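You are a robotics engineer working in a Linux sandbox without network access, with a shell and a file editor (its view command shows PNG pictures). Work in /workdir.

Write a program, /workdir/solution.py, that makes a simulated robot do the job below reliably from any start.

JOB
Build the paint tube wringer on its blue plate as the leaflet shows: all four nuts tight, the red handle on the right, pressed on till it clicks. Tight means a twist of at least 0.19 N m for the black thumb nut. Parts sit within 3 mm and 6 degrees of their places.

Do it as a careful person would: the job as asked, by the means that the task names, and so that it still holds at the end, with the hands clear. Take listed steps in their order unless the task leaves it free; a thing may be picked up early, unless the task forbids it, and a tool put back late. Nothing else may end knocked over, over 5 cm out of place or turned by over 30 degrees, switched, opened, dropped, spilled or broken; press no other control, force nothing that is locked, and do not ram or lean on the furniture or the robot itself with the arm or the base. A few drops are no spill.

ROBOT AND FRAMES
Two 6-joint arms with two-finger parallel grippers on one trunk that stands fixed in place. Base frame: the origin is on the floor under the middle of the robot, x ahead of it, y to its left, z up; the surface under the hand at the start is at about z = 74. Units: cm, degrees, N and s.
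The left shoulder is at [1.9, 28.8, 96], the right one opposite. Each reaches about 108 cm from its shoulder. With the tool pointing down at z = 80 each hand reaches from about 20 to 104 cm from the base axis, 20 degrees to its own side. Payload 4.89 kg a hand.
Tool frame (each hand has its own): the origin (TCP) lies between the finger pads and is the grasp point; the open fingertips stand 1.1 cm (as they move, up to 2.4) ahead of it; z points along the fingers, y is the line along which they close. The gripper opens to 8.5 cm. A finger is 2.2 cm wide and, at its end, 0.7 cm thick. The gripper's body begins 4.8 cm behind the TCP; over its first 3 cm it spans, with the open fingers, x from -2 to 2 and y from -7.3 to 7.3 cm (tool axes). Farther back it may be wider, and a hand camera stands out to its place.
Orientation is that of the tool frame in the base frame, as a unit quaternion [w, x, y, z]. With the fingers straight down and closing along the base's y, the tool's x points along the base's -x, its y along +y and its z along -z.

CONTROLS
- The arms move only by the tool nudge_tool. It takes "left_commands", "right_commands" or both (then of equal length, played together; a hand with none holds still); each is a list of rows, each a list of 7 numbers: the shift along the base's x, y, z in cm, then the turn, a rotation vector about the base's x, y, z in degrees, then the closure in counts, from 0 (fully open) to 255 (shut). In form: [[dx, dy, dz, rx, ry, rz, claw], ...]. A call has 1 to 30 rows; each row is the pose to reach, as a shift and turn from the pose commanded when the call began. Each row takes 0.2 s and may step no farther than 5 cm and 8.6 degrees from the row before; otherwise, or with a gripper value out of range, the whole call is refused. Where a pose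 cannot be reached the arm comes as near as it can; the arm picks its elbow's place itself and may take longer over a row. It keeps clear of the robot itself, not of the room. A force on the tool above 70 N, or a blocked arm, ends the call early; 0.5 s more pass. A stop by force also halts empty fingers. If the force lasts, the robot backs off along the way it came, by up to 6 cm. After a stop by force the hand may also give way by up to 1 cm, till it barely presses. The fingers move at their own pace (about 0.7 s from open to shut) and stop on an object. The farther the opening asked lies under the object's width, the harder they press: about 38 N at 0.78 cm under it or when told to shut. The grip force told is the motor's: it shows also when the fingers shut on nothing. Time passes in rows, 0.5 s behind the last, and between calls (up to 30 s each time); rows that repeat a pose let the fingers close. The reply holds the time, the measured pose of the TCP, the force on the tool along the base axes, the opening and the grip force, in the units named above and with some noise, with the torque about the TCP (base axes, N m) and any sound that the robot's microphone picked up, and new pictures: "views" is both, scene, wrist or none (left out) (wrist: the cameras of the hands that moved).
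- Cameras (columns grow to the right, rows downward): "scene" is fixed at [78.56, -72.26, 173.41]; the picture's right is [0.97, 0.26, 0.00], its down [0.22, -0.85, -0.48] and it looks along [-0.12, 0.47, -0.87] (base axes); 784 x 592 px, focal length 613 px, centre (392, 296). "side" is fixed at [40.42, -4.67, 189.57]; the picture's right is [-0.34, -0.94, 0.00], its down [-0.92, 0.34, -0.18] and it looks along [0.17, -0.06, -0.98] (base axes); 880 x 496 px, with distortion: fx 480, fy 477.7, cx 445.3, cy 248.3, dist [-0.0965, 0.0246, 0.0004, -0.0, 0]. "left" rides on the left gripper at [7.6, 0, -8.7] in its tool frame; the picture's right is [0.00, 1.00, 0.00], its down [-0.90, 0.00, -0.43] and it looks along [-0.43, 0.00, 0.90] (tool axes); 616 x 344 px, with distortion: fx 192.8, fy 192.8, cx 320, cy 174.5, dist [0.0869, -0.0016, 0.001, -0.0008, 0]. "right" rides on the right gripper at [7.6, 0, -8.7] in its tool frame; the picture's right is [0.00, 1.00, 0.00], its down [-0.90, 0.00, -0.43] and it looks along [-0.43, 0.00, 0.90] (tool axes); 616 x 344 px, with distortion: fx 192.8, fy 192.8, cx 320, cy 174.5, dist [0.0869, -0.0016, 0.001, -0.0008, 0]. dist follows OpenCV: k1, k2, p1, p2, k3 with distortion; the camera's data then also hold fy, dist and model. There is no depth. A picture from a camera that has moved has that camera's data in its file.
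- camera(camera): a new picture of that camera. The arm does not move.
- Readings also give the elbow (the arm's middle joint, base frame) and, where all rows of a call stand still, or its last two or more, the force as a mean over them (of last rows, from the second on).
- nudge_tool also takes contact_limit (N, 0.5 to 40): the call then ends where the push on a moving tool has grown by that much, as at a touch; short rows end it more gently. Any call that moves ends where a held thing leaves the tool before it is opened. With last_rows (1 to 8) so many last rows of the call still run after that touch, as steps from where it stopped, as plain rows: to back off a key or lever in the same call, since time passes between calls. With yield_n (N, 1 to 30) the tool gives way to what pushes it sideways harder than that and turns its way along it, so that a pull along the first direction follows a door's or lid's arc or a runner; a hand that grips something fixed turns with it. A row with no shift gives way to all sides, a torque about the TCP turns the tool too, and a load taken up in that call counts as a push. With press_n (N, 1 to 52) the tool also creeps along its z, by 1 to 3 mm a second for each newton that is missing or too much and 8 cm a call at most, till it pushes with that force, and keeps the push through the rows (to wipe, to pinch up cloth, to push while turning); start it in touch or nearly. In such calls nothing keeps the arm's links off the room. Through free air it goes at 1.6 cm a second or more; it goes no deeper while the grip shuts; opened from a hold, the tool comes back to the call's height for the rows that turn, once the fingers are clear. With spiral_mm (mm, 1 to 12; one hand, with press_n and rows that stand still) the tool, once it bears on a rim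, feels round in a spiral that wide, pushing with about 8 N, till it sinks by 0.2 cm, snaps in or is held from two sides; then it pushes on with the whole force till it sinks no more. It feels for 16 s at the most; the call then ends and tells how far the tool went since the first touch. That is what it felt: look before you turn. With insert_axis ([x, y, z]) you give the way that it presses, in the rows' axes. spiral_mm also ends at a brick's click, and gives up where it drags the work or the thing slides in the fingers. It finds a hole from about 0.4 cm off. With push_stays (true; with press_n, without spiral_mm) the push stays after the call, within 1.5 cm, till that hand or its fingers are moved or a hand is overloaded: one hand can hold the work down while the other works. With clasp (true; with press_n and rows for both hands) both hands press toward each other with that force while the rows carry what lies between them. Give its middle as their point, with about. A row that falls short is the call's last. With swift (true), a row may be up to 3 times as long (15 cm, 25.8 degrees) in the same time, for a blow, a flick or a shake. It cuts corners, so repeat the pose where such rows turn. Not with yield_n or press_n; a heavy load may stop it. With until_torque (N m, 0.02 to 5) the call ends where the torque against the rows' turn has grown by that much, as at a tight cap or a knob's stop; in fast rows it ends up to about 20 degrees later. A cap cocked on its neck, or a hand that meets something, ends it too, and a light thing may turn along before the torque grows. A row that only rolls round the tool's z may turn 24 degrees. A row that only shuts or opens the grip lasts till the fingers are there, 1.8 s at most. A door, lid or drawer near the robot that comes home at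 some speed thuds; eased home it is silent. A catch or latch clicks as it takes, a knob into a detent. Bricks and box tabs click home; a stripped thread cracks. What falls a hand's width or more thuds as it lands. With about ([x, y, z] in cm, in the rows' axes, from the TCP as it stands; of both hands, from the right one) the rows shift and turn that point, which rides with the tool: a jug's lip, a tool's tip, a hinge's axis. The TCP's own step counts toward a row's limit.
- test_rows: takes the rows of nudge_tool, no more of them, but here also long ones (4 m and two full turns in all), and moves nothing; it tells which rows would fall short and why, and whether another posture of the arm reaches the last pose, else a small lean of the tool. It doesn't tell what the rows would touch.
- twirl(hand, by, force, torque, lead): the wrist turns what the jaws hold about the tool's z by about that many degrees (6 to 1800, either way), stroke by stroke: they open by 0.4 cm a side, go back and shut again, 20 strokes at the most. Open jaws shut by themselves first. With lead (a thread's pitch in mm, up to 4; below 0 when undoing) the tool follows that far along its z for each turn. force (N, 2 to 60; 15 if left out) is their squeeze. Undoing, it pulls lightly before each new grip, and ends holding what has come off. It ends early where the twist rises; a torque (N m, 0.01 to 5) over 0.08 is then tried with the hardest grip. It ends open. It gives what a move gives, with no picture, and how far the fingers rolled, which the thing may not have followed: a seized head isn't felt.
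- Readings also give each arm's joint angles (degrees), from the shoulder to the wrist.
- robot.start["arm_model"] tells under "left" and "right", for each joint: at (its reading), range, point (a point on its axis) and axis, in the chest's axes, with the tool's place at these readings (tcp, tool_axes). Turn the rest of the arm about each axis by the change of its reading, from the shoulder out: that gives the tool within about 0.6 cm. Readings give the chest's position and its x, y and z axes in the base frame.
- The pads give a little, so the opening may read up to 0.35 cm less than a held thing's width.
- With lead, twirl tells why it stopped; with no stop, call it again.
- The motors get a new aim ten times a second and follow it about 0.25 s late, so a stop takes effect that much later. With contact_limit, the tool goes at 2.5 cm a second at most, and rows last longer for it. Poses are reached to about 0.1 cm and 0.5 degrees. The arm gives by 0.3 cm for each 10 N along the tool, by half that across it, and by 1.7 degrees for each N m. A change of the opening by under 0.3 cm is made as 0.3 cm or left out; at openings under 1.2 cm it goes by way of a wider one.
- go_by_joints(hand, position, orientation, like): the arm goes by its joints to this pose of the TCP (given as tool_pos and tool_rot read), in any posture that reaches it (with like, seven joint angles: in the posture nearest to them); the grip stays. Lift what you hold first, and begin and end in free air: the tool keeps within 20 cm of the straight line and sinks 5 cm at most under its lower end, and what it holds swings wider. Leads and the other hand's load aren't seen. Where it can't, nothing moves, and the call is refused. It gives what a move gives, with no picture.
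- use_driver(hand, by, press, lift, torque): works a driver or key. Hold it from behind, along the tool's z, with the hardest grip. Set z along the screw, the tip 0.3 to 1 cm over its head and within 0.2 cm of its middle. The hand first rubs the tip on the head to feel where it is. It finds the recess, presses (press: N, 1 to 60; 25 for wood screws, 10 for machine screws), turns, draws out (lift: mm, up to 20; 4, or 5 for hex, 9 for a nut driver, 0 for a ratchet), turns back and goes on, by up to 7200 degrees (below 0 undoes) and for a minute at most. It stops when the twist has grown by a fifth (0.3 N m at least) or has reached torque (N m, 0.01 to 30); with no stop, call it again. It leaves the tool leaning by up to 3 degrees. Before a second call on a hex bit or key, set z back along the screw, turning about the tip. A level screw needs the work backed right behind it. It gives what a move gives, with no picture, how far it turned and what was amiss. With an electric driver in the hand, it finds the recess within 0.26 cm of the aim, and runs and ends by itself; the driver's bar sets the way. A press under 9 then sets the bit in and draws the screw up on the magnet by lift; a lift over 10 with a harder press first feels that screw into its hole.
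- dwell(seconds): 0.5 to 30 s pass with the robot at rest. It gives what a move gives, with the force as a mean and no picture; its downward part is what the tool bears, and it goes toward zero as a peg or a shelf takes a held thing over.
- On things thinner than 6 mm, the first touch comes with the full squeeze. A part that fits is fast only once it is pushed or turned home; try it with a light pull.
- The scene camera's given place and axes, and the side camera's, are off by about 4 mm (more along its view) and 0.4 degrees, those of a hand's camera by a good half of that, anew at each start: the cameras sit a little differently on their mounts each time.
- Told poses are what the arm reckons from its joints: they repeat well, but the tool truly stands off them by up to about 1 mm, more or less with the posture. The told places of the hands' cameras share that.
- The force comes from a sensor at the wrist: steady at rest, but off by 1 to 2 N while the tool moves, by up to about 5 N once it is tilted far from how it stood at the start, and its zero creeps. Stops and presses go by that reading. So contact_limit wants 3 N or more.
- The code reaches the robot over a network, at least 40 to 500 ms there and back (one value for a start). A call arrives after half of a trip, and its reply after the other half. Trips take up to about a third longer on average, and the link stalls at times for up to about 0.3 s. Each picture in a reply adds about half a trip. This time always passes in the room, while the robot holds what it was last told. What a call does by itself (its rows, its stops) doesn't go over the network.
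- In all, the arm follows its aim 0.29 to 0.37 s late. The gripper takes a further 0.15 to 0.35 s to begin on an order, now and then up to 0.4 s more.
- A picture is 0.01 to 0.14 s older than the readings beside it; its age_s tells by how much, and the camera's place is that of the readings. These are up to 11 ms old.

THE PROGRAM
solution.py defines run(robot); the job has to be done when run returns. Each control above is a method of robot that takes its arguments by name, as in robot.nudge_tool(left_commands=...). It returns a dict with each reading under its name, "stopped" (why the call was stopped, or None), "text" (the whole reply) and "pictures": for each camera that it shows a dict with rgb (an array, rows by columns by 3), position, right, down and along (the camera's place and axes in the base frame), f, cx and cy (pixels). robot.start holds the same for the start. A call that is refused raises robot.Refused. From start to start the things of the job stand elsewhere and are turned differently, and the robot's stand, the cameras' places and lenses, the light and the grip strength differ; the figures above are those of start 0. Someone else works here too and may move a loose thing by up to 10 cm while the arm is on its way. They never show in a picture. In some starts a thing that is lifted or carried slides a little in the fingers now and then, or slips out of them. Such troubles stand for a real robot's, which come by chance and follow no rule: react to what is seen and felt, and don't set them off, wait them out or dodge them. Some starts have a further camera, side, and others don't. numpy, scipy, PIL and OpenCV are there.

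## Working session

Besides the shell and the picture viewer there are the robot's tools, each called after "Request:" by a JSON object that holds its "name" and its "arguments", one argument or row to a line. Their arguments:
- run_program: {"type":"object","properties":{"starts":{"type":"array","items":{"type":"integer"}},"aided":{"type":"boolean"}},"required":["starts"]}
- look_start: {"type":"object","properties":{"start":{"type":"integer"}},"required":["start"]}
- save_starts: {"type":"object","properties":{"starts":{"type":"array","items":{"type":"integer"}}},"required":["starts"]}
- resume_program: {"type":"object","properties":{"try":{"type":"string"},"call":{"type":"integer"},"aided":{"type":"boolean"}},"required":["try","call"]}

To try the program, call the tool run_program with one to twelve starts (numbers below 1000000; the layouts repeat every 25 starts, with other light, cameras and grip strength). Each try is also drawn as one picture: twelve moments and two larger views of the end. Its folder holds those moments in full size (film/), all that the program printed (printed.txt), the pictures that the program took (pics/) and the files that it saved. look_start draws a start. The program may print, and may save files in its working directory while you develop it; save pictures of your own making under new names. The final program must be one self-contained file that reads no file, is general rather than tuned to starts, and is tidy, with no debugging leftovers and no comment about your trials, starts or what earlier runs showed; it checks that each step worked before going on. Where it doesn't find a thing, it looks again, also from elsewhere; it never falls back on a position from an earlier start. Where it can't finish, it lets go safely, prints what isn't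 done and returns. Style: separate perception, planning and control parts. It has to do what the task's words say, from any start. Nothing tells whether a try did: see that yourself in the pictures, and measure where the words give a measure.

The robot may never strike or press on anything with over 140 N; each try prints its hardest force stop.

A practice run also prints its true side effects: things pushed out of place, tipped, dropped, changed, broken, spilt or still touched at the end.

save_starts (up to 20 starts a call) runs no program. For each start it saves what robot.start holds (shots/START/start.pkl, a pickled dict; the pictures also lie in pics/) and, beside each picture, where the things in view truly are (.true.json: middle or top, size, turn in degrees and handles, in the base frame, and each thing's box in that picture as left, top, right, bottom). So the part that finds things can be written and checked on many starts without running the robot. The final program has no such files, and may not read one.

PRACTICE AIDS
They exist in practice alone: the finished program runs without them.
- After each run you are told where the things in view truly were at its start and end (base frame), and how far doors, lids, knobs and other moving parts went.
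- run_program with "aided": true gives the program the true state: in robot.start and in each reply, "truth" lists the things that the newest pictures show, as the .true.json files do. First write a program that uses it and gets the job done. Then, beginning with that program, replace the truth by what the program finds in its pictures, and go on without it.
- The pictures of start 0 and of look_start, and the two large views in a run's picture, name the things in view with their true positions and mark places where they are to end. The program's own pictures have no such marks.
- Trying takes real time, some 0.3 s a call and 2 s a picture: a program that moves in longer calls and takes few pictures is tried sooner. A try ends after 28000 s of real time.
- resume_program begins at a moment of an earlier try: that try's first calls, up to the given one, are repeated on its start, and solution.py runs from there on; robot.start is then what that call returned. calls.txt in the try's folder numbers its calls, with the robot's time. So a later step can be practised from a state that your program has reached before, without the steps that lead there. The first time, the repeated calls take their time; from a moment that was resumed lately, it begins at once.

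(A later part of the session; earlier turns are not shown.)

```bash
cd /workdir && sed -n 1,330p src/e_control.py
```

```text
# ======================================================================================
# Control
# ======================================================================================

LIGHT_TOUCH, BUMP = 5, 12
NUT_TORQUE, NUT_PITCH, NUT_RUN = 0.3, 1.0, 2200  # N m, mm, degrees from stud's end to bar
HANDLE_BORE, HANDLE_PUSH = 1.6, 58


def claw_for(opening):
    return int(round(255 * np.clip(1 - opening / WIDEST, 0, 1)))


class Arm:
    """One arm with its gripper and camera. Every move starts from the measured pose."""

    ROWS, ROW_SHIFT, ROW_TURN = 30, 4.5, 7.8

    def __init__(self, robot, side):
        self.robot, self.side = robot, side
        self.reach = Reach(robot.start, side)
        self.mount = CAMERA_MOUNT
        self.claw = 0
        self.grasp = None
        self.taken_at = None  # the tool's pose when it took the part that it holds
        self.as_taken = None  # where the camera saw that part in the fingers then
        self.heard = []
        self.read(robot.start)

    def read(self, reply):
        w, *xyz = reply[f"{self.side}_tool_rot"]
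        self.tool = pose(reply[f"{self.side}_tool_pos"], Rotation.from_quat([*xyz, w]).as_matrix())
        self.opening = reply[f"{self.side}_opening"]
        self.force = np.array(reply[f"{self.side}_ft_force"])
        self.heard += [line for line in reply["text"].splitlines() if line.startswith("heard")]
        return reply

    def call(self, control, **arguments):
        try:
            return self.read(control(**arguments))
        except self.robot.Refused as refusal:
            raise Trouble(f"the robot refused a call ({refusal})") from refusal

    @property
    def position(self):
        return self.tool[:3, 3]

    @property
    def tip_height(self):
        return apply(self.tool, tip_ahead(self.opening) * Z)[2]

    @property
    def holding(self):
        return self.grasp is not None and abs(self.opening - self.grasp.width) < 0.4

    @property
    def load(self):
        return Thing(self.grasp.kind, self.tool @ self.grasp.held)

    def look(self):
        picture = self.play([self.tool], views="wrist")["pictures"][self.side]
        return View.from_hand(picture, self.position, self.mount, self.opening)

    def play(self, poses, **options):
        """One call whose rows are these poses."""
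        rows = [[*map(float, target[:3, 3] - self.position),
                 *map(float, turn_vector(target[:3, :3] @ self.tool[:3, :3].T)), self.claw]
                for target in poses]
        reply = self.call(self.robot.nudge_tool, **{f"{self.side}_commands": rows}, **options)
        if self.grasp is not None and not self.holding:
            raise Trouble("it has slipped out of the fingers")
        return reply

    def move(self, *targets, pace=1.0, **options):
        """Go through the poses on straight lines, in free air."""
        rows = []
        for start, end in zip((self.tool, *targets), targets):
            rows += self.reach.line(start, end, self.ROW_SHIFT * pace, self.ROW_TURN)
        rows.append(rows[-1])
        while rows:
            count = 1
            while count < min(len(rows), self.ROWS) and turn_between(self.tool, rows[count]) < 165:
                count += 1
            reply = self.play(rows[:count], **options)
            if reply["stopped"] or np.linalg.norm(self.position - rows[count - 1][:3, 3]) > 1.5:
                raise Trouble(f"the {self.side} arm fell short ({reply['stopped']})")
            rows = rows[count:]

    def creep(self, target):
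        """Go slowly to a pose near other things, ready to stop at a bump."""
        self.move(target, pace=0.3, contact_limit=BUMP)

    def settle(self, target):
        """Go to the pose, and take up what is left of the arm's error."""
        for _ in range(3):
            self.creep(target)
            error = np.linalg.norm(self.position - target[:3, 3])
            if error < 0.06 and turn_between(self.tool, target) < 0.3:
                return

    def lift(self, height):
        self.move(shifted(self.tool, height * Z), pace=0.2)

    def feel(self, shift, limit=LIGHT_TOUCH, step=0.4):
        """Go straight until the push has grown by the limit; tells whether it did."""
        count = int(np.clip(np.ceil(np.linalg.norm(shift) / step), 1, self.ROWS))
        rows = [shifted(self.tool, shift * k / count) for k in range(1, count + 1)]
        return bool(self.play(rows, contact_limit=limit)["stopped"])

    def feel_round(self, direction, push):
        """Search for the opening that the held part has just missed."""
        self.play([self.tool] * 3, press_n=push, spiral_mm=4, insert_axis=[*map(float, direction)])

    def grip(self, opening):
        if self.claw != claw_for(opening):
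            self.claw = claw_for(opening)
            self.play([self.tool])

    def squeeze(self, width):
        """Grip with full force, without letting the fingers run on if nothing is there."""
        self.grip(width - 1.0)

    def let_go(self, gap=0.8):
        """Open by the gap; gives the part as it was left."""
        thing, self.grasp = self.load, None
        self.grip(self.opening + gap)
        return thing

    def twirl(self, by, torque):
        """Screw the nut between the fingers; gives the angle, and whether the torque was met."""
        self.grasp = None
        reply = self.call(self.robot.twirl, hand=self.side, by=by, torque=torque,
                          lead=float(np.copysign(NUT_PITCH, by)))
        self.claw = claw_for(self.opening)
        return abs(reply.get("fingers rolled", 0)), "torque asked for" in (reply["stopped"] or "")


class Hands:
    """Takes the arms about the bench, one at a time, and picks parts up and sets them down."""

    def __init__(self, robot):
        self.right, self.left = Arm(robot, "right"), Arm(robot, "left")
        self.bench = None
        self.working = self.left

    def planner(self, arm):
        return Planner(self.bench, arm.reach, self.right.reach)

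    def go(self, arm, goal):
        """Travel clear of all that is known, once the other arm has made room."""
        if self.working is not arm:
            self.park()
            self.working = arm
        if self.bench is None:
            return arm.move(goal)
        planner = self.planner(arm)
        up, over = planner.route(arm.tool, goal, arm.opening, arm.grasp)
        pace = 0.6 if arm.grasp else 1.0
        if planner.lowest(goal, arm.opening, arm.grasp) > self.bench.level + STUD_TOP + 2:
            return arm.move(up, over, goal, pace=pace)
        arm.move(up, over, pace=pace)
        if np.linalg.norm(over - goal) > 0.1:
            arm.creep(goal)

    def park(self):
        self.go(self.working, PARKED[self.working.side])

    def look_from(self, arm, tools):
        views = []
        for tool in tools:
            self.go(arm, tool)
            arm.grip(WIDEST)
            views.append(arm.look())
        return views

    def withdraw(self, arm):
        arm.move(*self.planner(arm).way_back(arm.tool), pace=0.3)

    def lift_out(self, arm):
        """Lift the held part a little, drawing it aside first if something overhangs it."""
        out = self.planner(arm).way_out(arm.tool, arm.grasp)
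        if out is None:
            self.bench.loose.append(arm.let_go())
            raise Trouble("it is caught under something")
        arm.move(shifted(arm.tool, 0.5 * Z), out, shifted(out, 1.5 * Z), pace=0.2)

    def pick_up(self, arm, thing, grasp, tool):
        """Take the part and lift it. A way that fails is not tried again for it."""
        self.bench.blocked.append(tool)
        arm.grip(grasp.opening)
        self.go(arm, backed(tool))
        seen = seen_again(self.bench.unmasked([arm.look()], thing), thing)
        if seen.score < 0.25:
            raise Trouble("it is no longer where it was")
        place = seen.place @ inverse(thing.place) @ tool @ grasp.held
        thing.place, tool = seen.place, grasp.tool(place)
        arm.settle(backed(tool, 0.8 * STANDOFF))
        arm.feel(tool[:3, 3] - arm.position)
        if np.linalg.norm(tool[:3, 3] - arm.position) > 0.3:
            raise Trouble("the fingers met something on their way to it")
        grasp = grasp.closed_on(inverse(arm.tool) @ place)
        arm.squeeze(grasp.width)
        if abs(arm.opening - grasp.width) > 0.35:
            arm.grip(grasp.opening)
            raise Trouble("the fingers did not close on it as they should")
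        self.bench.blocked.clear()
        self.bench.loose.remove(thing)
        arm.grasp, arm.taken_at = grasp, arm.tool
        arm.as_taken = in_fingers(arm.look(), grasp.kind, grasp.held)
        self.lift_out(arm)

    @staticmethod
    def allow_for_slide(arm):
        """Look at the held part, and correct the grasp if the part has slid down in it."""
        slid = slide(arm.look(), arm.grasp.kind, arm.as_taken)
        if slid > 0.12:
            arm.grasp = replace(arm.grasp, held=shifted(arm.grasp.held, min(slid, 1.1) * Z))

    def set_down(self, arm):
        """Lay the held part on a bare spot of the table or, failing that, where it came from."""
        planner, grasp = self.planner(arm), arm.grasp
        for _ in range(4):
            tool = planner.set_down_pose(grasp, arm.tool, grasp.kind.lays)
            if tool is None:
                break
            self.go(arm, shifted(tool, 3 * Z))
            self.bench.floor.update([arm.look()], self.bench.things + [arm.load])
            if planner.can_leave(grasp, tool):
                return self.lower_and_leave(arm)
        self.go(arm, shifted(arm.taken_at, 3 * Z))
        self.lower_and_leave(arm)

    def lower_and_leave(self, arm):
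        arm.feel(-3.6 * Z, 4, step=0.25)
        self.bench.loose.append(arm.let_go())
        self.withdraw(arm)

    def drag(self, arm, tool, shift):
        """Press lightly on a part's top with shut fingers, and draw it along."""
        arm.grip(0)
        self.go(arm, shifted(tool, 3 * Z))
        if arm.feel(-4.2 * Z, 4, step=0.2):
            arm.play([shifted(arm.tool, -0.15 * Z)] * 2)
            arm.feel(shift, BUMP)
        arm.lift(3)


class Scout:
    """Finds the plate and the parts with the hands' cameras."""

    LESS_SURE, IN_PLACE = 0.45, 0.36

    def __init__(self, hands):
        self.hands = hands
        self.last_seen = {}

    def survey(self, yaw):
        hands = self.hands
        return {arm: hands.look_from(arm, filter(arm.reach.allows, survey_poses(arm.side, yaw)))
                for arm in (hands.left, hands.right)}

    def set_up(self):
        """Find the plate, calibrate the cameras on it and take stock of the parts."""
        hands, left = self.hands, self.hands.left
        for yaw in (0, 60, -60):
            views = self.survey(yaw)
            if plate := self.measure_plate(views[hands.right]):
                break
        else:
            raise Trouble("the plate is not to be found")
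        left.mount, _ = calibrate(views[left], rough_mount(views[left]), plate.place,
                                  (0.03, 0.03, 0.03, 0.05))
        hands.bench = Bench(plate)
        hands.bench.take_stock([view.remounted(arm.mount) for arm in views for view in views[arm]])

    def measure_plate(self, views):
        """The plate, seen from close by and touched; None if it isn't found both ways."""
        arm = self.hands.right
        arm.mount = rough_mount(views)
        plates = spot([view.remounted(arm.mount) for view in views], [PLATE], TABLE)
        if not plates or plates[0].score < 0.4:
            return None
        plate = plates[0]
        close = best_views(views, plate) + self.hands.look_from(arm, plate_poses(plate))
        arm.mount, plate.place = calibrate_either_way(close, arm.mount, plate.place)
        error = self.touch_plate(plate) - PLATE_TOP - plate.position[2]
        if abs(error) > 0.7:
            return None
        arm.mount, plate.place = calibrate(close, arm.mount, shifted(plate.place, error * Z),
                                           (1, 1, 0.005, 3))
        return plate

    def touch_plate(self, plate):
        """The height of the plate's top, felt between the studs."""
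        arm = self.hands.right
        above = hand_pose(apply(plate.place, (2, 0, 15)), 90)
        arm.move(above)
        arm.grip(0)
        try:
            arm.creep(shifted(above, (PLATE_TOP + tip_ahead(0) + 1 - 15) * Z))
            arm.feel(-2 * Z, 4, step=0.1)
            return arm.tip_height
        finally:
            arm.move(above)

    def arms_for(self, point):
        """Both arms, the one that is better placed to work at the point first."""
        right, left = self.hands.right, self.hands.left
        near = right.reach.allows(hand_pose(point + 2 * Z), hand_pose(point + 10 * Z))
        if near or (np.linalg.norm(point - right.reach.pivot)
                    < np.linalg.norm(point - left.reach.pivot)):
            return right, left
        return left, right

    def find(self, kind):
        """A loose part of the kind, just measured. The table is searched anew while none is."""
        bench = self.hands.bench
        bench.leads.clear()
        for yaw in (None, 0, 100, -100):
            last_chance = yaw == -100
            if last_chance:
                bench.reconsider(kind)
            if yaw is not None:
                bench.search(sum(self.survey(yaw).values(), []), kind)
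            for _ in range(2 * kind.count + 2):
                if kind in self.last_seen:
                    self.look_around(self.last_seen.pop(kind), kind)
                things = [thing for thing in bench.loose if thing.kind is kind]
```

```bash
cd /workdir && sed -n 330,640p src/e_control.py
```

```text
                things = [thing for thing in bench.loose if thing.kind is kind]
                if not things:
                    break
                thing = min(things, key=lambda thing: thing.apart(bench.plate.position))
                lenient = last_chance and thing.apart(bench.plate.position) < 44
                if self.inspect(thing, self.LESS_SURE if lenient else kind.sure):
                    return thing
        raise Lost(f"no {kind.name} is to be seen")

    def look_around(self, point, kind):
        """Look for a missing part from several sides of where it was last."""
        bench, arm = self.hands.bench, self.arms_for(point)[0]
        if tools := self.hands.planner(arm).overlooks(point):
            bench.search(self.hands.look_from(arm, tools), kind)

    def inspect(self, thing, sure):
        """Measure the thing's pose from close by; tells whether it is there."""
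        bench, arm = self.hands.bench, self.arms_for(thing.position)[0]
        views = self.hands.look_from(arm, self.hands.planner(arm).viewpoints(thing, arm.tool))
        found = locate(bench.unmasked(views, thing), thing) if views else replace(thing, score=0)
        false = (any(clash(found, other) for other in bench.fixed)
                 or thing.kind is NUT and lacks_hole(views, found))
        thing.score = 0 if false else found.score
        if thing.score < sure:
            bench.mistaken.append(thing)
            self.lose(thing, thing.position)
            return False
        thing.place = found.place
        bench.floor.update(views, bench.things)
        return True

    def lose(self, thing, point):
        """Strike a loose part off; it will be looked for around the point first."""
        self.hands.bench.loose.remove(thing)
        self.last_seen[thing.kind] = point

    def look_into(self, seat):
        """If a part was lost over its seat, see whether it has fallen into that or part way."""
        arm, bench, last = self.hands.right, self.hands.bench, self.last_seen.get(seat.kind)
        if last is None or seat.kind is HANDLE or np.linalg.norm((last - seat.position)[:2]) > 5:
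            return
        views = self.hands.look_from(arm, self.hands.planner(arm).seat_views(seat)[:2])
        found = in_column(bench.unmasked(views, seat), seat, bench.level + seat.kind.mouth)
        if found.score > seat.kind.sure:
            del self.last_seen[seat.kind]
            if is_seated(found, seat):
                bench.fixed.append(seat)
            else:
                bench.loose.append(found)

    def sees_in_place(self, seat):
        """Whether the part shows in its seat, from where the hand is or from elsewhere."""
        arm, bench = self.hands.right, self.hands.bench

        def shown():
            arm.grip(WIDEST)
            views = bench.unmasked([arm.look()], seat)
            found = right_way_round(views, rated(views, seat.kind, seat.place))
            return found.score > self.IN_PLACE and is_seated(found, seat)

        if shown():
            return True
        for tool in self.hands.planner(arm).seat_views(seat):
            self.hands.go(arm, tool)
            if shown():
                return True
        return False


class Builder:
    """Works through the leaflet. The right hand builds; either hand fetches."""

    ATTEMPTS = 20

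    def __init__(self, robot):
        self.hands = Hands(robot)
        self.scout = Scout(self.hands)
        self.arm = self.hands.right
        self.to_do = leaflet_steps()

    @property
    def bench(self):
        return self.hands.bench

    def build(self):
        self.scout.set_up()
        while self.to_do:
            kind, seat = self.to_do[0]
            self.install(Thing(kind, self.bench.plate.place @ pose(seat)))
            self.to_do.pop(0)

    def install(self, seat):
        """Fetch a part, fit it and check it; after any trouble, carry on from what is left."""
        for attempt in range(self.ATTEMPTS):
            try:
                if attempt:
                    self.recover()
                    self.scout.look_into(seat)
                if seat not in self.bench.fixed:
                    thing = self.scout.find(seat.kind)
                    if is_seated(thing, seat):
                        self.bench.loose.remove(thing)
                        self.bench.fixed.append(seat)
                        return
                    if self.fetch(thing):
                        self.fit(seat)
                if seat in self.bench.fixed:
                    return self.check(seat)
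            except Lost:
                raise
            except Trouble as trouble:
                print(f"{seat.kind.name}: {trouble}")
        raise Trouble(f"the {seat.kind.name} could not be fitted")

    def fetch(self, thing):
        """Take a part so that it can go into its seat, or else make that possible."""
        if plan := self.hands.planner(self.arm).grasp_for_seat(thing):
            self.hands.pick_up(self.arm, thing, *plan)
            return True
        if not self.shift(thing):
            self.make_room(thing)
        return False

    def shift(self, thing):
        """Set a part down handier; tells whether either hand could take it."""
        for arm in self.scout.arms_for(thing.position):
            if plan := self.hands.planner(arm).grasp_to_shift(thing):
                self.hands.pick_up(arm, thing, *plan)
                self.hands.set_down(arm)
                return True
        return False

    def make_room(self, thing):
        """Clear away a neighbour of a part that can't be taken, or else drag the part out."""
        self.bench.blocked.clear()
        for other in self.bench.neighbours(thing):
            if not self.scout.inspect(other, other.kind.sure) or self.shift(other):
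                return
        for arm in self.scout.arms_for(thing.position):
            if plan := self.hands.planner(arm).way_to_drag(thing):
                self.hands.drag(arm, *plan)
                return self.scout.lose(thing, thing.position + plan[1] / 2)
        raise Trouble("it lies where the fingers cannot take it")

    def recover(self):
        """Come back to an empty hand in free air."""
        arm = self.hands.working
        if arm.holding:
            self.hands.lift_out(arm)
            return self.hands.set_down(arm)
        if arm.grasp is not None:
            self.scout.last_seen[arm.grasp.kind] = arm.load.position
            arm.grasp = None
        self.hands.withdraw(arm)

    def fit(self, seat):
        kind = seat.kind
        if kind is HANDLE:
            self.press_on(seat)
        else:
            self.lower_into(seat)
        if kind is NUT:
            self.tighten(seat)
        else:
            self.arm.let_go(0.35 if kind is SILVER else 0.8)
        self.bench.fixed.append(seat)
        self.hands.withdraw(self.arm)

    def check(self, seat):
        """Make sure of a part that merely lies in its seat; nuts and handle were felt to hold."""
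        if seat.kind in (NUT, HANDLE):
            return
        flush = seat.kind is not WHITE or self.press_flush(seat)
        if not (flush and self.scout.sees_in_place(seat)):
            self.bench.fixed.remove(seat)
            self.bench.loose.append(replace(seat))
            raise Trouble("it has not stayed in its seat")

    def line_up(self, seat, offset):
        """Bring the held part to an offset from its seat; gives the tool's pose at the seat."""
        arm, planner = self.arm, self.hands.planner(self.arm)
        target = planner.seat_pose(arm.grasp, seat.place, arm.tool)
        self.hands.go(arm, shifted(target, offset + unit(offset)))
        self.hands.allow_for_slide(arm)
        target = planner.seat_pose(arm.grasp, seat.place, arm.tool)
        arm.settle(shifted(target, offset))
        return target

    def lower_into(self, seat):
        """Lower the held part by touch: lightly, then feeling round, then more firmly."""
        arm, kind = self.arm, seat.kind
        depth = self.bench.level + kind.mouth + 0.35 - seat.position[2]
        level = self.line_up(seat, depth * Z)[2, 3]
        beyond = 0 if kind is WHITE else 0.5

        def to_go():
            return arm.position[2] - level - kind.short

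        arm.feel(-(to_go() + beyond) * Z)
        if to_go() > 0.35:
            arm.feel_round(-Z, 8)
        if to_go() > 0.35:
            arm.feel(-(to_go() + beyond) * Z, BUMP, step=0.2)
        if to_go() > 0.35:
            arm.lift(depth - kind.short - to_go())
            raise Trouble("it did not go down into its seat")

    def press_flush(self, seat):
        """Push a top block down with shut fingers; tells whether it is flush with its cheek."""
        arm, flush = self.arm, self.bench.level + CHEEK_TOP
        above = hand_pose((*seat.position[:2], flush + tip_ahead(0) + 1.5),
                          180 * round(arm.reach.yaw(arm.tool) / 180))
        self.hands.go(arm, above)
        arm.grip(0)
        for push in (10, 25):
            arm.settle(above)
            arm.feel(-2.6 * Z, push, step=0.2)
            proud = arm.tip_height - flush
            self.hands.withdraw(arm)
            if proud < 0.25:
                return True
        return False

    def tighten(self, seat):
        """Run the nut down till it meets the torque twice; take it off if it binds or spins."""
        arm, grasp = self.arm, self.arm.grasp
        rolled, met = arm.twirl(360, NUT_TORQUE)
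        for _ in range(6):
            self.reach_round_nut(seat, NUT_RUN - rolled)
            angle, met_again = arm.twirl(120 if met else 1800, NUT_TORQUE)
            rolled, stuck, met = rolled + angle, met and met_again, met_again
            if stuck:
                break
        if stuck and rolled > 0.75 * NUT_RUN:
            return
        for _ in range(5):
            arm.twirl(-1800, 2 * NUT_TORQUE)
            if arm.opening < grasp.width + 0.4:
                arm.grasp = grasp
                arm.squeeze(grasp.width)
                break
        raise Trouble("it did not run down its stud")

    def reach_round_nut(self, seat, still_to_turn):
        """Set the open fingers over the whole height of the nut's head."""
        arm, width = self.arm, NUT.sites[0].width
        if arm.opening < width + 0.6:
            self.hands.withdraw(arm)
            arm.grip(width + 1.2)
        height = max(still_to_turn, 0) / 360 * NUT_PITCH / 10 + tip_ahead(width) - 0.2
        arm.settle(hand_pose(seat.position + height * Z, arm.reach.yaw(arm.tool)))

    def press_on(self, seat):
        """Push the handle onto the gold roller's shaft until it clicks; centre the roller again."""
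        arm, along = self.arm, seat.place[:3, 1]
        home = self.line_up(seat, -(HANDLE_BORE + 0.5) * along)[:3, 3]
        rest = arm.force

        def clicked():
            return any("snap" in sound or "click" in sound for sound in arm.heard)

        def push():
            return (rest - arm.force) @ along

        def to_go():
            return (home - arm.position) @ along

        arm.heard.clear()
        arm.feel((HANDLE_BORE + 0.9) * along, 18, step=0.12)
        if to_go() > 0.5:
            arm.feel_round(along, 15)
        for _ in range(15):
            if clicked() or push() > HANDLE_PUSH or not -1 < to_go() < 0.5:
                break
            arm.play([shifted(arm.tool, 0.25 * along)] * 2)
        if not clicked():
            arm.move(shifted(arm.tool, (to_go() - HANDLE_BORE - 2.5) * along), pace=0.2)
            raise Trouble("it did not click onto the shaft")
        for _ in range(2):
            arm.play([shifted(arm.tool, -0.035 * push() * along)] * 2)
        for _ in range(3):
            if abs(to_go()) < 0.06 or arm.feel(to_go() * along, 4, step=0.1):
                break

    def finish(self):
        """Leave both hands empty and clear of the work."""
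        for _ in range(3):
            try:
                if self.to_do and self.bench is not None:
                    self.recover()
                return self.hands.park()
            except Trouble as trouble:
                print(f"Clearing the hands: {trouble}")


def run(robot):
    builder = Builder(robot)
    try:
        builder.build()
        print("The wringer is built.")
    except Trouble as trouble:
        print(f"Stopped: {trouble}. Not done:", ", ".join(kind.name for kind, _ in builder.to_do))
    finally:
        builder.finish()
```

```bash
cd /workdir && cat dev/log.py dev/sab.py; tail -n 90 runs/029_start136/trace.txt | cut -c1-220
```

```text
# ---- development logging (not part of the program) ----
import gzip, pickle, sys, time, traceback
np.set_printoptions(precision=2, suppress=True, linewidth=200)
_T = open('trace.txt', 'w'); _V = []; _S = dict(n=0, t=0, truth=None)
def _p6(T): return np.r_[T[:3, 3], turn_vector(T[:3, :3])].round(2)
def _note(*a): print(*a, file=_T, flush=True)
def _stack():
    f, out = sys._getframe(2), []
    while f and f.f_code.co_name not in ('run', '_run'):
        if not f.f_code.co_name.startswith(('_', '<')) and f.f_code.co_name not in ('play', 'read', 'build', 'install', 'call'): out.append(f.f_code.co_name)
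        f = f.f_back
    return '>'.join(out[::-1])
_read = Arm.read
def _r(self, reply):
    _read(self, reply)
    if reply is not self.robot.start:
        _S['n'] += 1; _S['t'] = reply['time']
        if reply.get('truth'): _S['truth'] = reply['truth']
        extra = [l[:110] for l in reply['text'].split('\n') if l and not l.startswith(('left_', 'right_', 'time', 'chest', 'truth', 'right joints', 'left joints'))]
        _note('#%d %.0fs %s %s' % (_S['n'], reply['time'], self.side[0], _stack()), self.tool[:3, 3].round(2), 'yaw%.0f ln%.0f' % (self.reach.yaw(self.tool), lean(self.tool)), 'F', self.force, 'w', self.opening, extra or '')
    return reply
Arm.read = _r
_look = Arm.look
def _l(self):
    v = _look(self); pic = dict(v.picture); pic['rgb'] = cv2.imencode('.png', pic['rgb'])[1]
    _V.append(dict(n=_S['n'], tag=_stack(), side=self.side, pic=pic, pos=self.position.copy(), opening=self.opening, mount=self.mount,
                   held=None if self.grasp is None else (self.grasp.kind.name, self.grasp.held), truth=_S['truth'],
                   bench=_B[0].bench and [[(t.kind.name, t.place.copy(), t.score) for t in l] for l in (_B[0].bench.fixed, _B[0].bench.loose)] + [(_B[0].bench.floor.cells, _B[0].bench.floor.large, _B[0].bench.floor.heights.astype(np.float16))]))
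    return v
Arm.look = _l
_B = []
_init = Hands.__init__
def _i(self, robot): _init(self, robot); _B.append(self)
Hands.__init__ = _i
_NAMES = {CHEEK: 'wringer cheek', BRONZE: 'bronze', SPACER: 'black spacer', WHITE: 'white', SILVER: 'silver', GOLD: 'gold', BAR: 'red bridge', NUT: 'black thumb', HANDLE: 'red wind'}
def _true(kind, p):
    c = [t for t in _S['truth'] or [] if t['name'].startswith(_NAMES.get(kind, '?'))]
    if not c: return ''
    t = min(c, key=lambda t: np.linalg.norm(t['centre'] - p))
    return 'TRUE-%s tilt %s' % (np.array(t['centre']) - p, t['tilt'])
def _show(x):
    if isinstance(x, Thing): return '%s %s tilt%.0f sc%.2f ev%.0f %s' % (x.kind.name, _p6(x.place), x.kind.tilt(x.place), x.score, x.evidence, _true(x.kind, x.position))
    if isinstance(x, Grasp): return 'Grasp(%s w%.1f o%.1f seat%d)' % (_p6(x.held), x.width, x.opening, x.fit_for_seat)
    if isinstance(x, np.ndarray) and x.shape == (4, 4): return str(_p6(x))
    if isinstance(x, (list, tuple)): return '[' + ', '.join(map(_show, x)) + ']'
    if isinstance(x, View): return 'view'
    return repr(x)[:80]
def _wrap(owner, name, after=None):
    f = owner[name] if isinstance(owner, dict) else getattr(owner, name)
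    def _w(*a, **k):
        t = time.process_time(); r = f(*a, **k)
        _note('   =', name, after(r, *a) if after else _show(r), 'cpu%.1f' % (time.process_time() - t)); return r
    owner.__setitem__(name, _w) if isinstance(owner, dict) else setattr(owner, name, _w)
for _n in ('locate', 'seen_again', 'calibrate', 'in_column'): _wrap(globals(), _n)
_wrap(globals(), 'in_fingers', lambda r, v, k, h: '%s d%s r%s hits%.2f %s' % (k.name, r[:3, 3] - h[:3, 3], turn_vector(r[:3, :3] @ h[:3, :3].T), edge_hits([v], k.solid, v.tool @ r).mean(), _true(k, (v.tool @ r)[:3, 3])))
for _n in ('way_to_drag', 'grasp_for_seat', 'grasp_to_shift', 'set_down_pose', 'seat_pose'): _wrap(Planner, _n)
_wrap(Scout, 'sees_in_place'); _wrap(globals(), 'slide'); _wrap(Builder, 'press_flush'); _wrap(globals(), 'lacks_hole')
_rated = rated
def rated(*a):
    r = _rated(*a)
    if sys._getframe(1).f_code.co_name == 'shown': _note('   = shown', _show(r))
    return r
_wrap(Builder, 'lower_into', lambda r, b, s: 'load-seat %s' % (b.arm.load.position - s.position))
_wrap(Scout, 'touch_plate')
for _n in ('take_stock', 'search'): _wrap(Bench, _n, lambda r, b, *a: ''.join('\n      ' + _show(t) for t in (b.things if len(a) == 1 else [t for t in b.loose if t.kind is a[1]])))
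_ti = Trouble.__init__
def _t(self, *a): _ti(self, *a); _note('   ! TROUBLE', *a)
Trouble.__init__ = _t
_run = run
def run(robot):
    try: _run(robot)
    except Exception: _note(traceback.format_exc()); raise
    finally: pickle.dump(_V, gzip.open('views.pkl', 'wb', 1)); print('calls', _S['n'], 'time', _S['t'], 'cpu %.0f' % time.process_time())
# ---- development only: drop parts on purpose, to practise the recovery ----
_D = dict(rng=None, left=None, done=set())
_P_DROP = 0.4
_pick = Hands.pick_up
def _pu(self, arm, thing, grasp, tool):
    if _D['rng'] is None: _D['rng'] = np.random.default_rng(int(abs(self.right.robot.start['left_tool_pos'][0]) * 1000 + self.right.robot.start['pictures']['scene']['rgb'].sum()) % 2**31)
    _D['left'] = None
    _pick(self, arm, thing, grasp, tool)
    step = len(self.bench.fixed)
    if step not in _D['done']:
        _D['done'].add(step)
        if _D['rng'].random() < _P_DROP: _D['left'] = int(_D['rng'].integers(0, 11)) if _D['rng'].random() < 0.5 or not grasp.fit_for_seat else 'late'
Hands.pick_up = _pu
_play = Arm.play
def _pl(self, poses, **options):
    if _D['left'] is None or self.grasp is None or options: return _play(self, poses, **options)
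    if _D['left'] == 'late':
        if 'line_up' not in _stack() or len(poses) < 3: return _play(self, poses, **options)
        _D['left'] = max(0, len(poses) - 1 - int(_D['rng'].integers(0, 4)))
    if _D['left'] >= len(poses):
        _D['left'] -= len(poses); return _play(self, poses, **options)
    k, _D['left'] = _D['left'], None
    poses = (list(poses) + [poses[-1]] * 4)[:min(k + 4, 30)]
    rows = [[*map(float, t[:3, 3] - self.position), *map(float, turn_vector(t[:3, :3] @ self.tool[:3, :3].T)), self.claw if i < k else claw_for(self.opening + 0.9)] for i, t in enumerate(poses)]
    _note('   ! DROP', self.grasp.kind.name); print('(drop %s)' % self.grasp.kind.name)
    self.call(self.robot.nudge_tool, **{f'{self.side}_commands': rows})
    self.call(self.robot.nudge_tool, **{f'{self.side}_commands': [[0] * 6 + [claw_for(self.grasp.width + 0.9)]] * 3})
    self.call(self.robot.nudge_tool, **{f'{self.side}_commands': [[0] * 6 + [255]]})
    raise Trouble('it has slipped out of the fingers')
Arm.play = _pl
# pretend once that a nut binds half way, to practise taking it off again
_twirl = Arm.twirl
def _tw(self, by, torque):
    if 'bind' not in _D: _D['bind'] = 2 if _D['rng'].random() < 0.35 else 0
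    angle, met = _twirl(self, by, torque)
    if by in (120, 1800) and _D['bind']:
        _D['bind'] -= 1; _note('   ! FAKE BIND'); return angle, True
    return angle, met
Arm.twirl = _tw
   = lacks_hole np.True_ cpu0.0
#1299 4169s r find>look_around>look_from>go>move [ 70.54 -29.22  89.11] yaw-99 ln0 F [ 1.  -0.7  0.4] w 8.53 
#1300 4170s r find>look_around>look_from>look [ 70.54 -29.22  89.11] yaw-99 ln0 F [ 0.6 -0.7  0.4] w 8.53 
#1301 4175s r find>look_around>look_from>go>move [ 70.53 -29.23  89.1 ] yaw11 ln0 F [ 0.8 -0.7  0.3] w 8.53 
#1302 4176s r find>look_around>look_from>look [ 70.53 -29.23  89.1 ] yaw11 ln0 F [ 0.8 -0.5  0.2] w 8.53 
#1303 4180s r find>look_around>look_from>go>move [ 70.53 -29.23  89.09] yaw121 ln0 F [ 0.6 -0.5  0.6] w 8.53 
#1304 4181s r find>look_around>look_from>look [ 70.53 -29.23  89.09] yaw121 ln0 F [ 0.8 -0.7  0.6] w 8.53 
   = search 
      thumb nut [ 71.71  -8.05  77.61   0.    -0.   -11.26] tilt0 sc0.57 ev3 TRUE-[-0.61 -5.65  5.09] tilt 0 cpu13.1
#1305 4197s r find>inspect>look_from>go>move [71.7  -8.05 89.08] yaw57 ln0 F [ 0.9 -0.5  0.3] w 8.53 
#1306 4199s r find>inspect>look_from>go>creep>move [71.72 -8.07 85.6 ] yaw57 ln0 F [ 0.8 -0.5  0.8] w 8.53 
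#1307 4200s r find>inspect>look_from>look [71.72 -8.07 85.62] yaw57 ln0 F [ 0.6 -0.5  0.5] w 8.53 
#1308 4205s r find>inspect>look_from>go>move [71.66 -8.08 87.6 ] yaw-62 ln0 F [ 0.8 -0.6  0.4] w 8.53 
#1309 4206s r find>inspect>look_from>go>creep>move [71.68 -8.05 85.61] yaw-63 ln0 F [ 0.8 -0.5  0.8] w 8.53 
#1310 4208s r find>inspect>look_from>look [71.68 -8.05 85.62] yaw-63 ln0 F [ 0.4 -0.4  1.1] w 8.53 
   = locate thumb nut [ 71.52  -7.98  77.72  -0.     0.   -21.26] tilt0 sc0.00 ev-0 TRUE-[-0.42 -5.72  4.98] tilt 0 cpu2.1
   = lacks_hole np.True_ cpu0.0
#1311 4212s r find>look_around>look_from>go>move [71.75 -8.04 89.07] yaw-82 ln0 F [ 0.7 -0.5  0.1] w 8.53 
#1312 4213s r find>look_around>look_from>look [71.75 -8.04 89.08] yaw-82 ln0 F [ 0.8 -0.4 -0.1] w 8.53 
#1313 4217s r find>look_around>look_from>go>move [71.74 -8.04 89.08] yaw27 ln0 F [ 0.7 -0.5  0.5] w 8.53 
#1314 4218s r find>look_around>look_from>look [71.74 -8.04 89.08] yaw27 ln0 F [ 0.8 -0.7  0. ] w 8.53 
#1315 4222s r find>look_around>look_from>go>move [71.7  -8.04 89.07] yaw137 ln0 F [ 1.2 -1.1  0.8] w 8.53 
#1316 4223s r find>look_around>look_from>look [71.7  -8.04 89.06] yaw137 ln0 F [ 1.1 -0.9  0.7] w 8.53 
   = search 
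      thumb nut [ 66.88 -11.8   80.87   0.    -0.     5.41] tilt0 sc0.54 ev0 TRUE-[-0.98 -1.9   1.83] tilt 0 cpu10.7
#1317 4236s r find>inspect>look_from>go>move [ 66.85 -11.78  88.85] yaw147 ln0 F [ 1.  -0.3  0.2] w 8.53 
#1318 4237s r find>inspect>look_from>look [ 66.85 -11.78  88.86] yaw147 ln0 F [ 1.  -0.1  0.5] w 8.53 
#1319 4242s r find>inspect>look_from>go>move [ 66.94 -11.78  88.86] yaw-4 ln0 F [ 0.6 -0.6  0. ] w 8.53 
#1320 4243s r find>inspect>look_from>look [ 66.94 -11.78  88.86] yaw-4 ln0 F [ 0.6 -0.8  0.3] w 8.53 
   = locate thumb nut [ 66.72 -12.87  81.11  16.02  -0.58  26.19] tilt16 sc0.00 ev0 TRUE-[-0.82 -0.83  1.59] tilt 0 cpu1.9
#1321 4249s r find>look_around>look_from>go>move [ 66.88 -11.8   89.15] yaw-84 ln0 F [0.5 0.  0.6] w 8.53 
#1322 4250s r find>look_around>look_from>look [ 66.88 -11.8   89.15] yaw-84 ln0 F [ 0.9 -0.4  0.6] w 8.53 
#1323 4254s r find>look_around>look_from>go>move [ 66.86 -11.79  89.05] yaw27 ln0 F [ 0.6 -0.6  0.6] w 8.53 
#1324 4255s r find>look_around>look_from>look [ 66.86 -11.79  89.05] yaw27 ln0 F [ 1.  -0.8  0.3] w 8.53 
#1325 4260s r find>look_around>look_from>go>move [ 66.87 -11.84  89.11] yaw136 ln0 F [ 0.4 -0.8  0.4] w 8.53 
#1326 4261s r find>look_around>look_from>look [ 66.87 -11.84  89.11] yaw136 ln0 F [ 0.9 -0.9  0.5] w 8.53 
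   = search 
      thumb nut [ 71.49 -11.92  81.6   86.06  56.64 -86.06] tilt90 sc0.52 ev1 TRUE-[-0.39 -1.78  1.1 ] tilt 0 cpu9.4
#1327 4272s r find>inspect>look_from>go>move [ 71.42 -11.94  89.57] yaw145 ln0 F [ 0.7 -0.8  0.4] w 8.53 
#1328 4273s r find>inspect>look_from>look [ 71.42 -11.94  89.59] yaw145 ln0 F [ 0.5 -0.4  0.5] w 8.53 
#1329 4278s r find>inspect>look_from>go>move [ 71.55 -11.93  89.61] yaw-5 ln0 F [ 1.  -0.6  0. ] w 8.53 
#1330 4279s r find>inspect>look_from>look [ 71.55 -11.93  89.61] yaw-5 ln0 F [ 0.9 -0.4  0.3] w 8.53 
   = locate thumb nut [ 71.71 -11.49  82.35  73.75  66.29 -73.75] tilt90 sc0.00 ev-0 TRUE-[-0.61 -2.21  0.35] tilt 0 cpu1.7
   = lacks_hole False cpu0.0
#1331 4285s r find>look_around>look_from>go>move [ 71.49 -11.91  89.1 ] yaw-85 ln0 F [ 0.7 -0.4  0.6] w 8.53 
#1332 4286s r find>look_around>look_from>look [ 71.5  -11.91  89.11] yaw-85 ln0 F [ 0.3 -0.3  0.7] w 8.53 
#1333 4290s r find>look_around>look_from>go>move [ 71.49 -11.93  89.11] yaw24 ln0 F [ 0.9 -1.3  0.8] w 8.53 
#1334 4291s r find>look_around>look_from>look [ 71.49 -11.93  89.11] yaw24 ln0 F [ 1.  -0.7  0.8] w 8.53 
#1335 4295s r find>look_around>look_from>go>move [ 71.48 -11.94  89.08] yaw135 ln0 F [ 1.3 -1.2  0.3] w 8.53 
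#1336 4296s r find>look_around>look_from>look [ 71.48 -11.94  89.08] yaw135 ln0 F [ 0.6 -0.7  0.1] w 8.53 
   = search 
      thumb nut [ 62.46 -36.18  75.98 -47.44  80.64  47.44] tilt90 sc0.52 ev4 TRUE-[ 3.44 11.88  7.32] tilt 0 cpu13.0
#1337 4312s r find>inspect>look_from>go>move [ 62.45 -36.17  89.04] yaw126 ln0 F [ 0.9 -0.5  0.7] w 8.53 
#1338 4315s r find>inspect>look_from>go>creep>move [ 62.42 -36.2   84.02] yaw126 ln0 F [ 1.  -0.5  0.5] w 8.53 
#1339 4316s r find>inspect>look_from>look [ 62.43 -36.19  84.03] yaw126 ln0 F [ 0.9 -0.3  0.8] w 8.53 
#1340 4320s r find>inspect>look_from>go>move [ 62.5  -36.19  84.01] yaw6 ln0 F [ 0.8 -0.9  0.5] w 8.53 
#1341 4321s r find>inspect>look_from>look [ 62.5  -36.18  84.  ] yaw6 ln0 F [ 1.  -0.7  0.5] w 8.53 
   = locate thumb nut [ 62.47 -36.18  75.98 -47.45  80.64  47.45] tilt90 sc0.00 ev-0 TRUE-[ 3.43 11.88  7.32] tilt 0 cpu1.9
   = lacks_hole False cpu0.0
#1342 4328s r find>look_around>look_from>go>move [ 62.45 -36.14  89.1 ] yaw-104 ln0 F [ 1.  -0.8  0.1] w 8.53 
#1343 4328s r find>look_around>look_from>look [ 62.45 -36.14  89.1 ] yaw-104 ln0 F [ 0.8 -0.9  0.2] w 8.53 
#1344 4333s r find>look_around>look_from>go>move [ 62.45 -36.14  89.11] yaw6 ln0 F [ 0.9 -0.4  0.5] w 8.53 
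#1345 4334s r find>look_around>look_from>look [ 62.45 -36.15  89.11] yaw6 ln0 F [ 0.5 -0.3  0.3] w 8.53 
#1346 4338s r find>look_around>look_from>go>move [ 62.46 -36.21  89.03] yaw116 ln0 F [ 0.6 -0.4  0.6] w 8.53 
#1347 4339s r find>look_around>look_from>look [ 62.46 -36.21  89.03] yaw116 ln0 F [ 0.5 -0.6  0.4] w 8.53 
   = search 
      thumb nut [ 66.53 -23.64  82.76   0.    -0.     2.8 ] tilt0 sc0.76 ev31 TRUE-[-0.63 -0.66  0.54] tilt 0 cpu4.7
#1348 4346s r find>inspect>look_from>go>move [ 66.52 -23.64  90.78] yaw107 ln0 F [ 0.9 -0.9  0.6] w 8.53 
#1349 4347s r find>inspect>look_from>look [ 66.52 -23.65  90.77] yaw107 ln0 F [ 0.8 -1.   0.3] w 8.53 
#1350 4352s r find>inspect>look_from>go>move [ 66.58 -23.63  90.75] yaw-13 ln0 F [ 0.5 -0.9  0.3] w 8.53 
#1351 4353s r find>inspect>look_from>look [ 66.58 -23.63  90.75] yaw-13 ln0 F [ 0.5 -0.6  0.3] w 8.53 
   = locate thumb nut [ 65.91 -24.29  83.48   0.     0.    27.61] tilt0 sc0.71 ev58 TRUE-[-0.01 -0.01 -0.18] tilt 0 cpu1.8
   = lacks_hole np.True_ cpu0.0
#1352 4358s r find>look_around>look_from>go>move [ 66.53 -23.68  89.15] yaw-93 ln0 F [ 0.5 -0.8  1. ] w 8.53 
#1353 4359s r find>look_around>look_from>look [ 66.54 -23.68  89.15] yaw-93 ln0 F [ 0.7 -0.6  0.9] w 8.53 
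#1354 4363s r find>look_around>look_from>go>move [ 66.54 -23.65  89.11] yaw17 ln0 F [ 0.7 -0.8  0.8] w 8.53 
#1355 4364s r find>look_around>look_from>look [ 66.54 -23.65  89.11] yaw17 ln0 F [ 0.6 -0.9  0.9] w 8.53 
#1356 4369s r find>look_around>look_from>go>move [ 66.51 -23.62  89.03] yaw127 ln0 F [ 0.6 -0.7  0.8] w 8.53 
#1357 4370s r find>look_around>look_from>look [ 66.51 -23.62  89.03] yaw127 ln0 F [ 0.8 -0.7  0.4] w 8.53 
   = search 
      thumb nut [ 72.23 -21.28  80.42   0.    -0.    17.03] tilt0 sc0.56 ev5 TRUE-[-1.13 -3.02  2.28] tilt 0 cpu8.8
#1358 4380s r find>inspect>look_from>go>move [ 72.2  -21.26  88.42] yaw137 ln0 F [ 0.4 -1.1  0.8] w 8.53 
#1359 4381s r find>inspect>look_from>look [ 72.2  -21.26  88.43] yaw137 ln0 F [ 0.1 -0.9  0.6] w 8.53 
#1360 4386s r find>inspect>look_from>go>move [ 72.2  -21.28  88.42] yaw17 ln0 F [ 0.6 -0.7  0.6] w 8.53 
#1361 4387s r find>inspect>look_from>look [ 72.2  -21.28  88.42] yaw17 ln0 F [ 0.3 -0.8  1.1] w 8.53 
   = locate thumb nut [ 72.12 -21.31  81.75   4.49 -29.72  -1.14] tilt30 sc0.09 ev-4 TRUE-[-1.02 -2.99  0.95] tilt 0 cpu1.7
   = lacks_hole np.True_ cpu0.0
   ! TROUBLE no thumb nut is to be seen
#1362 4390s r finish>recover>withdraw>move [ 72.2  -21.28  88.42] yaw17 ln0 F [ 0.6 -0.7  0.9] w 8.53 
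#1363 4394s r finish>park>go>move [ 50.02 -54.98 107.94] yaw-0 ln0 F [ 1.  -0.7  0.7] w 8.53 
```

```bash
cd /workdir && grep -n "DROP" runs/029_start136/trace.txt | tail -1; n=$(grep -n "DROP" runs/029_start136/trace.txt | tail -1 | cut -d: -f1); sed -n "$((n-8)),$((n+45))p" runs/029_start136/trace.txt | cut -c1-200
```

```text
1229:   ! DROP thumb nut
   = seen_again thumb nut [ 46.51 -45.06  75.6    0.     0.     9.74] tilt0 sc0.76 ev0 TRUE-[-0.01  0.06 -0.2 ] tilt 0 cpu0.0
#851 2652s r fetch>pick_up>settle>creep>move [ 46.49 -45.09  80.92] yaw-30 ln0 F [ 0.1 -0.1  0.4] w 3.64 
#852 2654s r fetch>pick_up>feel [ 46.49 -45.11  77.76] yaw-30 ln0 F [0.2 0.  1. ] w 3.64 
#853 2657s r fetch>pick_up>squeeze>grip [ 46.48 -45.1   77.76] yaw-30 ln0 F [0.  0.2 0.6] w 2.28 
#854 2658s r fetch>pick_up>look [ 46.48 -45.1   77.76] yaw-30 ln0 F [0.  0.  0.7] w 2.28 
   = in_fingers thumb nut d[-0.02 -0.    0.05] r[-0.    2.96  0.  ] hits0.77 TRUE-[-0.08  0.02 -0.05] tilt 0 cpu0.0
#855 2659s r fetch>pick_up>lift_out>move [ 46.53 -45.05  79.72] yaw-30 ln0 F [ 0.5 -0.3 -0.5] w 2.28 
   = seat_pose [ 65.97 -24.32  84.99   0.01 179.94  -0.  ] cpu0.0
   ! DROP thumb nut
#856 2664s r fit>lower_into>line_up>go>move [ 65.91 -24.31  87.71] yaw0 ln0 F [ 0.6 -0.3  0.3] w 3.2 
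#857 2666s r fit>lower_into>line_up>go>move [ 65.91 -24.31  87.71] yaw0 ln0 F [ 0.6 -0.4  0.2] w 3.2 
#858 2667s r fit>lower_into>line_up>go>move [ 65.91 -24.31  87.71] yaw0 ln0 F [ 0.3 -0.1  0.2] w 0.0 
   ! TROUBLE it has slipped out of the fingers
#859 2669s r recover>withdraw>move [ 65.91 -24.31  87.71] yaw0 ln0 F [ 0.2 -0.2  0.3] w 1.4 
#860 2673s r look_into>look_from>go>move [ 65.94 -24.31  89.73] yaw90 ln0 F [ 0.1 -0.3 -0.2] w 1.4 
#861 2675s r look_into>look_from>go>creep>move [ 66.01 -24.33  86.65] yaw90 ln0 F [ 0.  -0.6  0.3] w 1.4 
#862 2677s r look_into>look_from>grip [ 66.01 -24.32  86.65] yaw90 ln0 F [ 0.1 -0.6  0.4] w 8.53 
#863 2678s r look_into>look_from>look [ 66.01 -24.32  86.65] yaw90 ln0 F [-0.3 -0.6  0.5] w 8.53 
#864 2683s r look_into>look_from>go>move [ 65.9  -24.32  86.61] yaw-67 ln0 F [ 0.3 -0.5  0. ] w 8.53 
#865 2684s r look_into>look_from>go>move [ 65.96 -24.31  86.61] yaw-90 ln0 F [ 0.5 -0.4  0.4] w 8.53 
#866 2685s r look_into>look_from>look [ 65.96 -24.31  86.61] yaw-90 ln0 F [ 0.3 -0.1  0.1] w 8.53 
   = in_column thumb nut [ 65.92 -24.32  83.49   0.    -0.    17.61] tilt0 sc0.73 ev51 TRUE-[-0.02  0.02 -0.19] tilt 0 cpu0.4
#867 2688s r find>inspect>look_from>go>move [ 65.98 -24.34  91.55] yaw-104 ln0 F [ 0.  -0.2  0. ] w 8.53 
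#868 2689s r find>inspect>look_from>look [ 65.98 -24.33  91.55] yaw-104 ln0 F [ 0.3 -0.4  0. ] w 8.53 
#869 2693s r find>inspect>look_from>go>move [ 65.9  -24.33  91.46] yaw16 ln0 F [ 0.3 -0.2  0. ] w 8.53 
#870 2694s r find>inspect>look_from>look [ 65.9  -24.34  91.46] yaw16 ln0 F [ 0.  -0.1  0. ] w 8.53 
   = locate thumb nut [ 65.95 -24.34  83.42  -0.     0.     0.29] tilt0 sc0.64 ev49 TRUE-[-0.05  0.04 -0.12] tilt 0 cpu3.3
   = lacks_hole np.True_ cpu0.0
#871 2702s r find>look_around>look_from>go>move [ 65.93 -24.35  89.12] yaw-93 ln0 F [ 0.5 -0.1  0.6] w 8.53 
#872 2703s r find>look_around>look_from>look [ 65.93 -24.35  89.13] yaw-93 ln0 F [ 0.2 -0.4  0.2] w 8.53 
#873 2707s r find>look_around>look_from>go>move [ 65.93 -24.3   89.02] yaw16 ln0 F [0.1 0.1 0.9] w 8.53 
#874 2708s r find>look_around>look_from>look [ 65.93 -24.3   89.03] yaw16 ln0 F [-0.1 -0.1  0.8] w 8.53 
#875 2713s r find>look_around>look_from>go>move [ 65.95 -24.33  89.13] yaw126 ln0 F [-0.2 -0.2  0.4] w 8.53 
#876 2714s r find>look_around>look_from>look [ 65.95 -24.33  89.13] yaw126 ln0 F [ 0.  -0.6  0.3] w 8.53 
   = search 
      thumb nut [71.61 -9.89 79.53  0.   -0.   11.04] tilt0 sc0.69 ev11 TRUE-[-0.51 -3.81  3.17] tilt 0 cpu6.0
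#877 2722s r find>inspect>look_from>go>move [71.56 -9.85 87.56] yaw146 ln0 F [ 0.1 -0.3  0.3] w 8.53 
#878 2723s r find>inspect>look_from>look [71.55 -9.88 87.56] yaw146 ln0 F [ 0.1 -0.7  0.7] w 8.53 
#879 2728s r find>inspect>look_from>go>move [71.58 -9.89 87.53] yaw26 ln0 F [ 0.2 -0.1 -0.1] w 8.53 
#880 2729s r find>inspect>look_from>look [71.58 -9.88 87.52] yaw26 ln0 F [0.  0.2 0.4] w 8.53 
   = locate thumb nut [72.16 -9.26 80.2  -0.    0.    1.04] tilt0 sc0.00 ev-0 TRUE-[-1.06 -4.44  2.5 ] tilt 0 cpu1.6
   = lacks_hole np.True_ cpu0.0
#881 2735s r find>look_around>look_from>go>move [71.69 -9.89 89.08] yaw-84 ln0 F [ 0.3 -0.4 -0.1] w 8.53 
#882 2736s r find>look_around>look_from>look [71.69 -9.89 89.07] yaw-84 ln0 F [-0.2 -0.6  0.3] w 8.53 
#883 2740s r find>look_around>look_from>go>move [71.57 -9.92 89.03] yaw26 ln0 F [-0.2 -0.5 -0.1] w 8.53 
#884 2741s r find>look_around>look_from>look [71.57 -9.92 89.03] yaw26 ln0 F [-0.1 -0.4  0.2] w 8.53 
#885 2745s r find>look_around>look_from>go>move [71.6  -9.92 89.12] yaw136 ln0 F [-0.2 -0.3 -0.2] w 8.53 
#886 2746s r find>look_around>look_from>look [71.6  -9.92 89.13] yaw136 ln0 F [ 0.1 -0.1 -0.3] w 8.53 
   = search 
      thumb nut [ 72.11  -8.01  78.23  25.64 -87.32  25.64] tilt90 sc0.61 ev8 TRUE-[-1.01 -5.69  4.47] tilt 0 cpu9.2
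#887 2757s r find>inspect>look_from>go>move [72.13 -7.93 89.12] yaw117 ln0 F [ 0.6 -0.7  0.1] w 8.53 
#888 2760s r find>inspect>look_from>go>creep>move [72.12 -8.01 86.23] yaw117 ln0 F [ 0.  -0.3  0.3] w 8.53 
#889 2760s r find>inspect>look_from>look [72.12 -8.01 86.24] yaw117 ln0 F [0.1 0.  0.5] w 8.53 
#890 2764s r find>inspect>look_from>go>move [72.11 -8.01 86.22] yaw27 ln0 F [ 0.4 -0.2  0.3] w 8.53 
```

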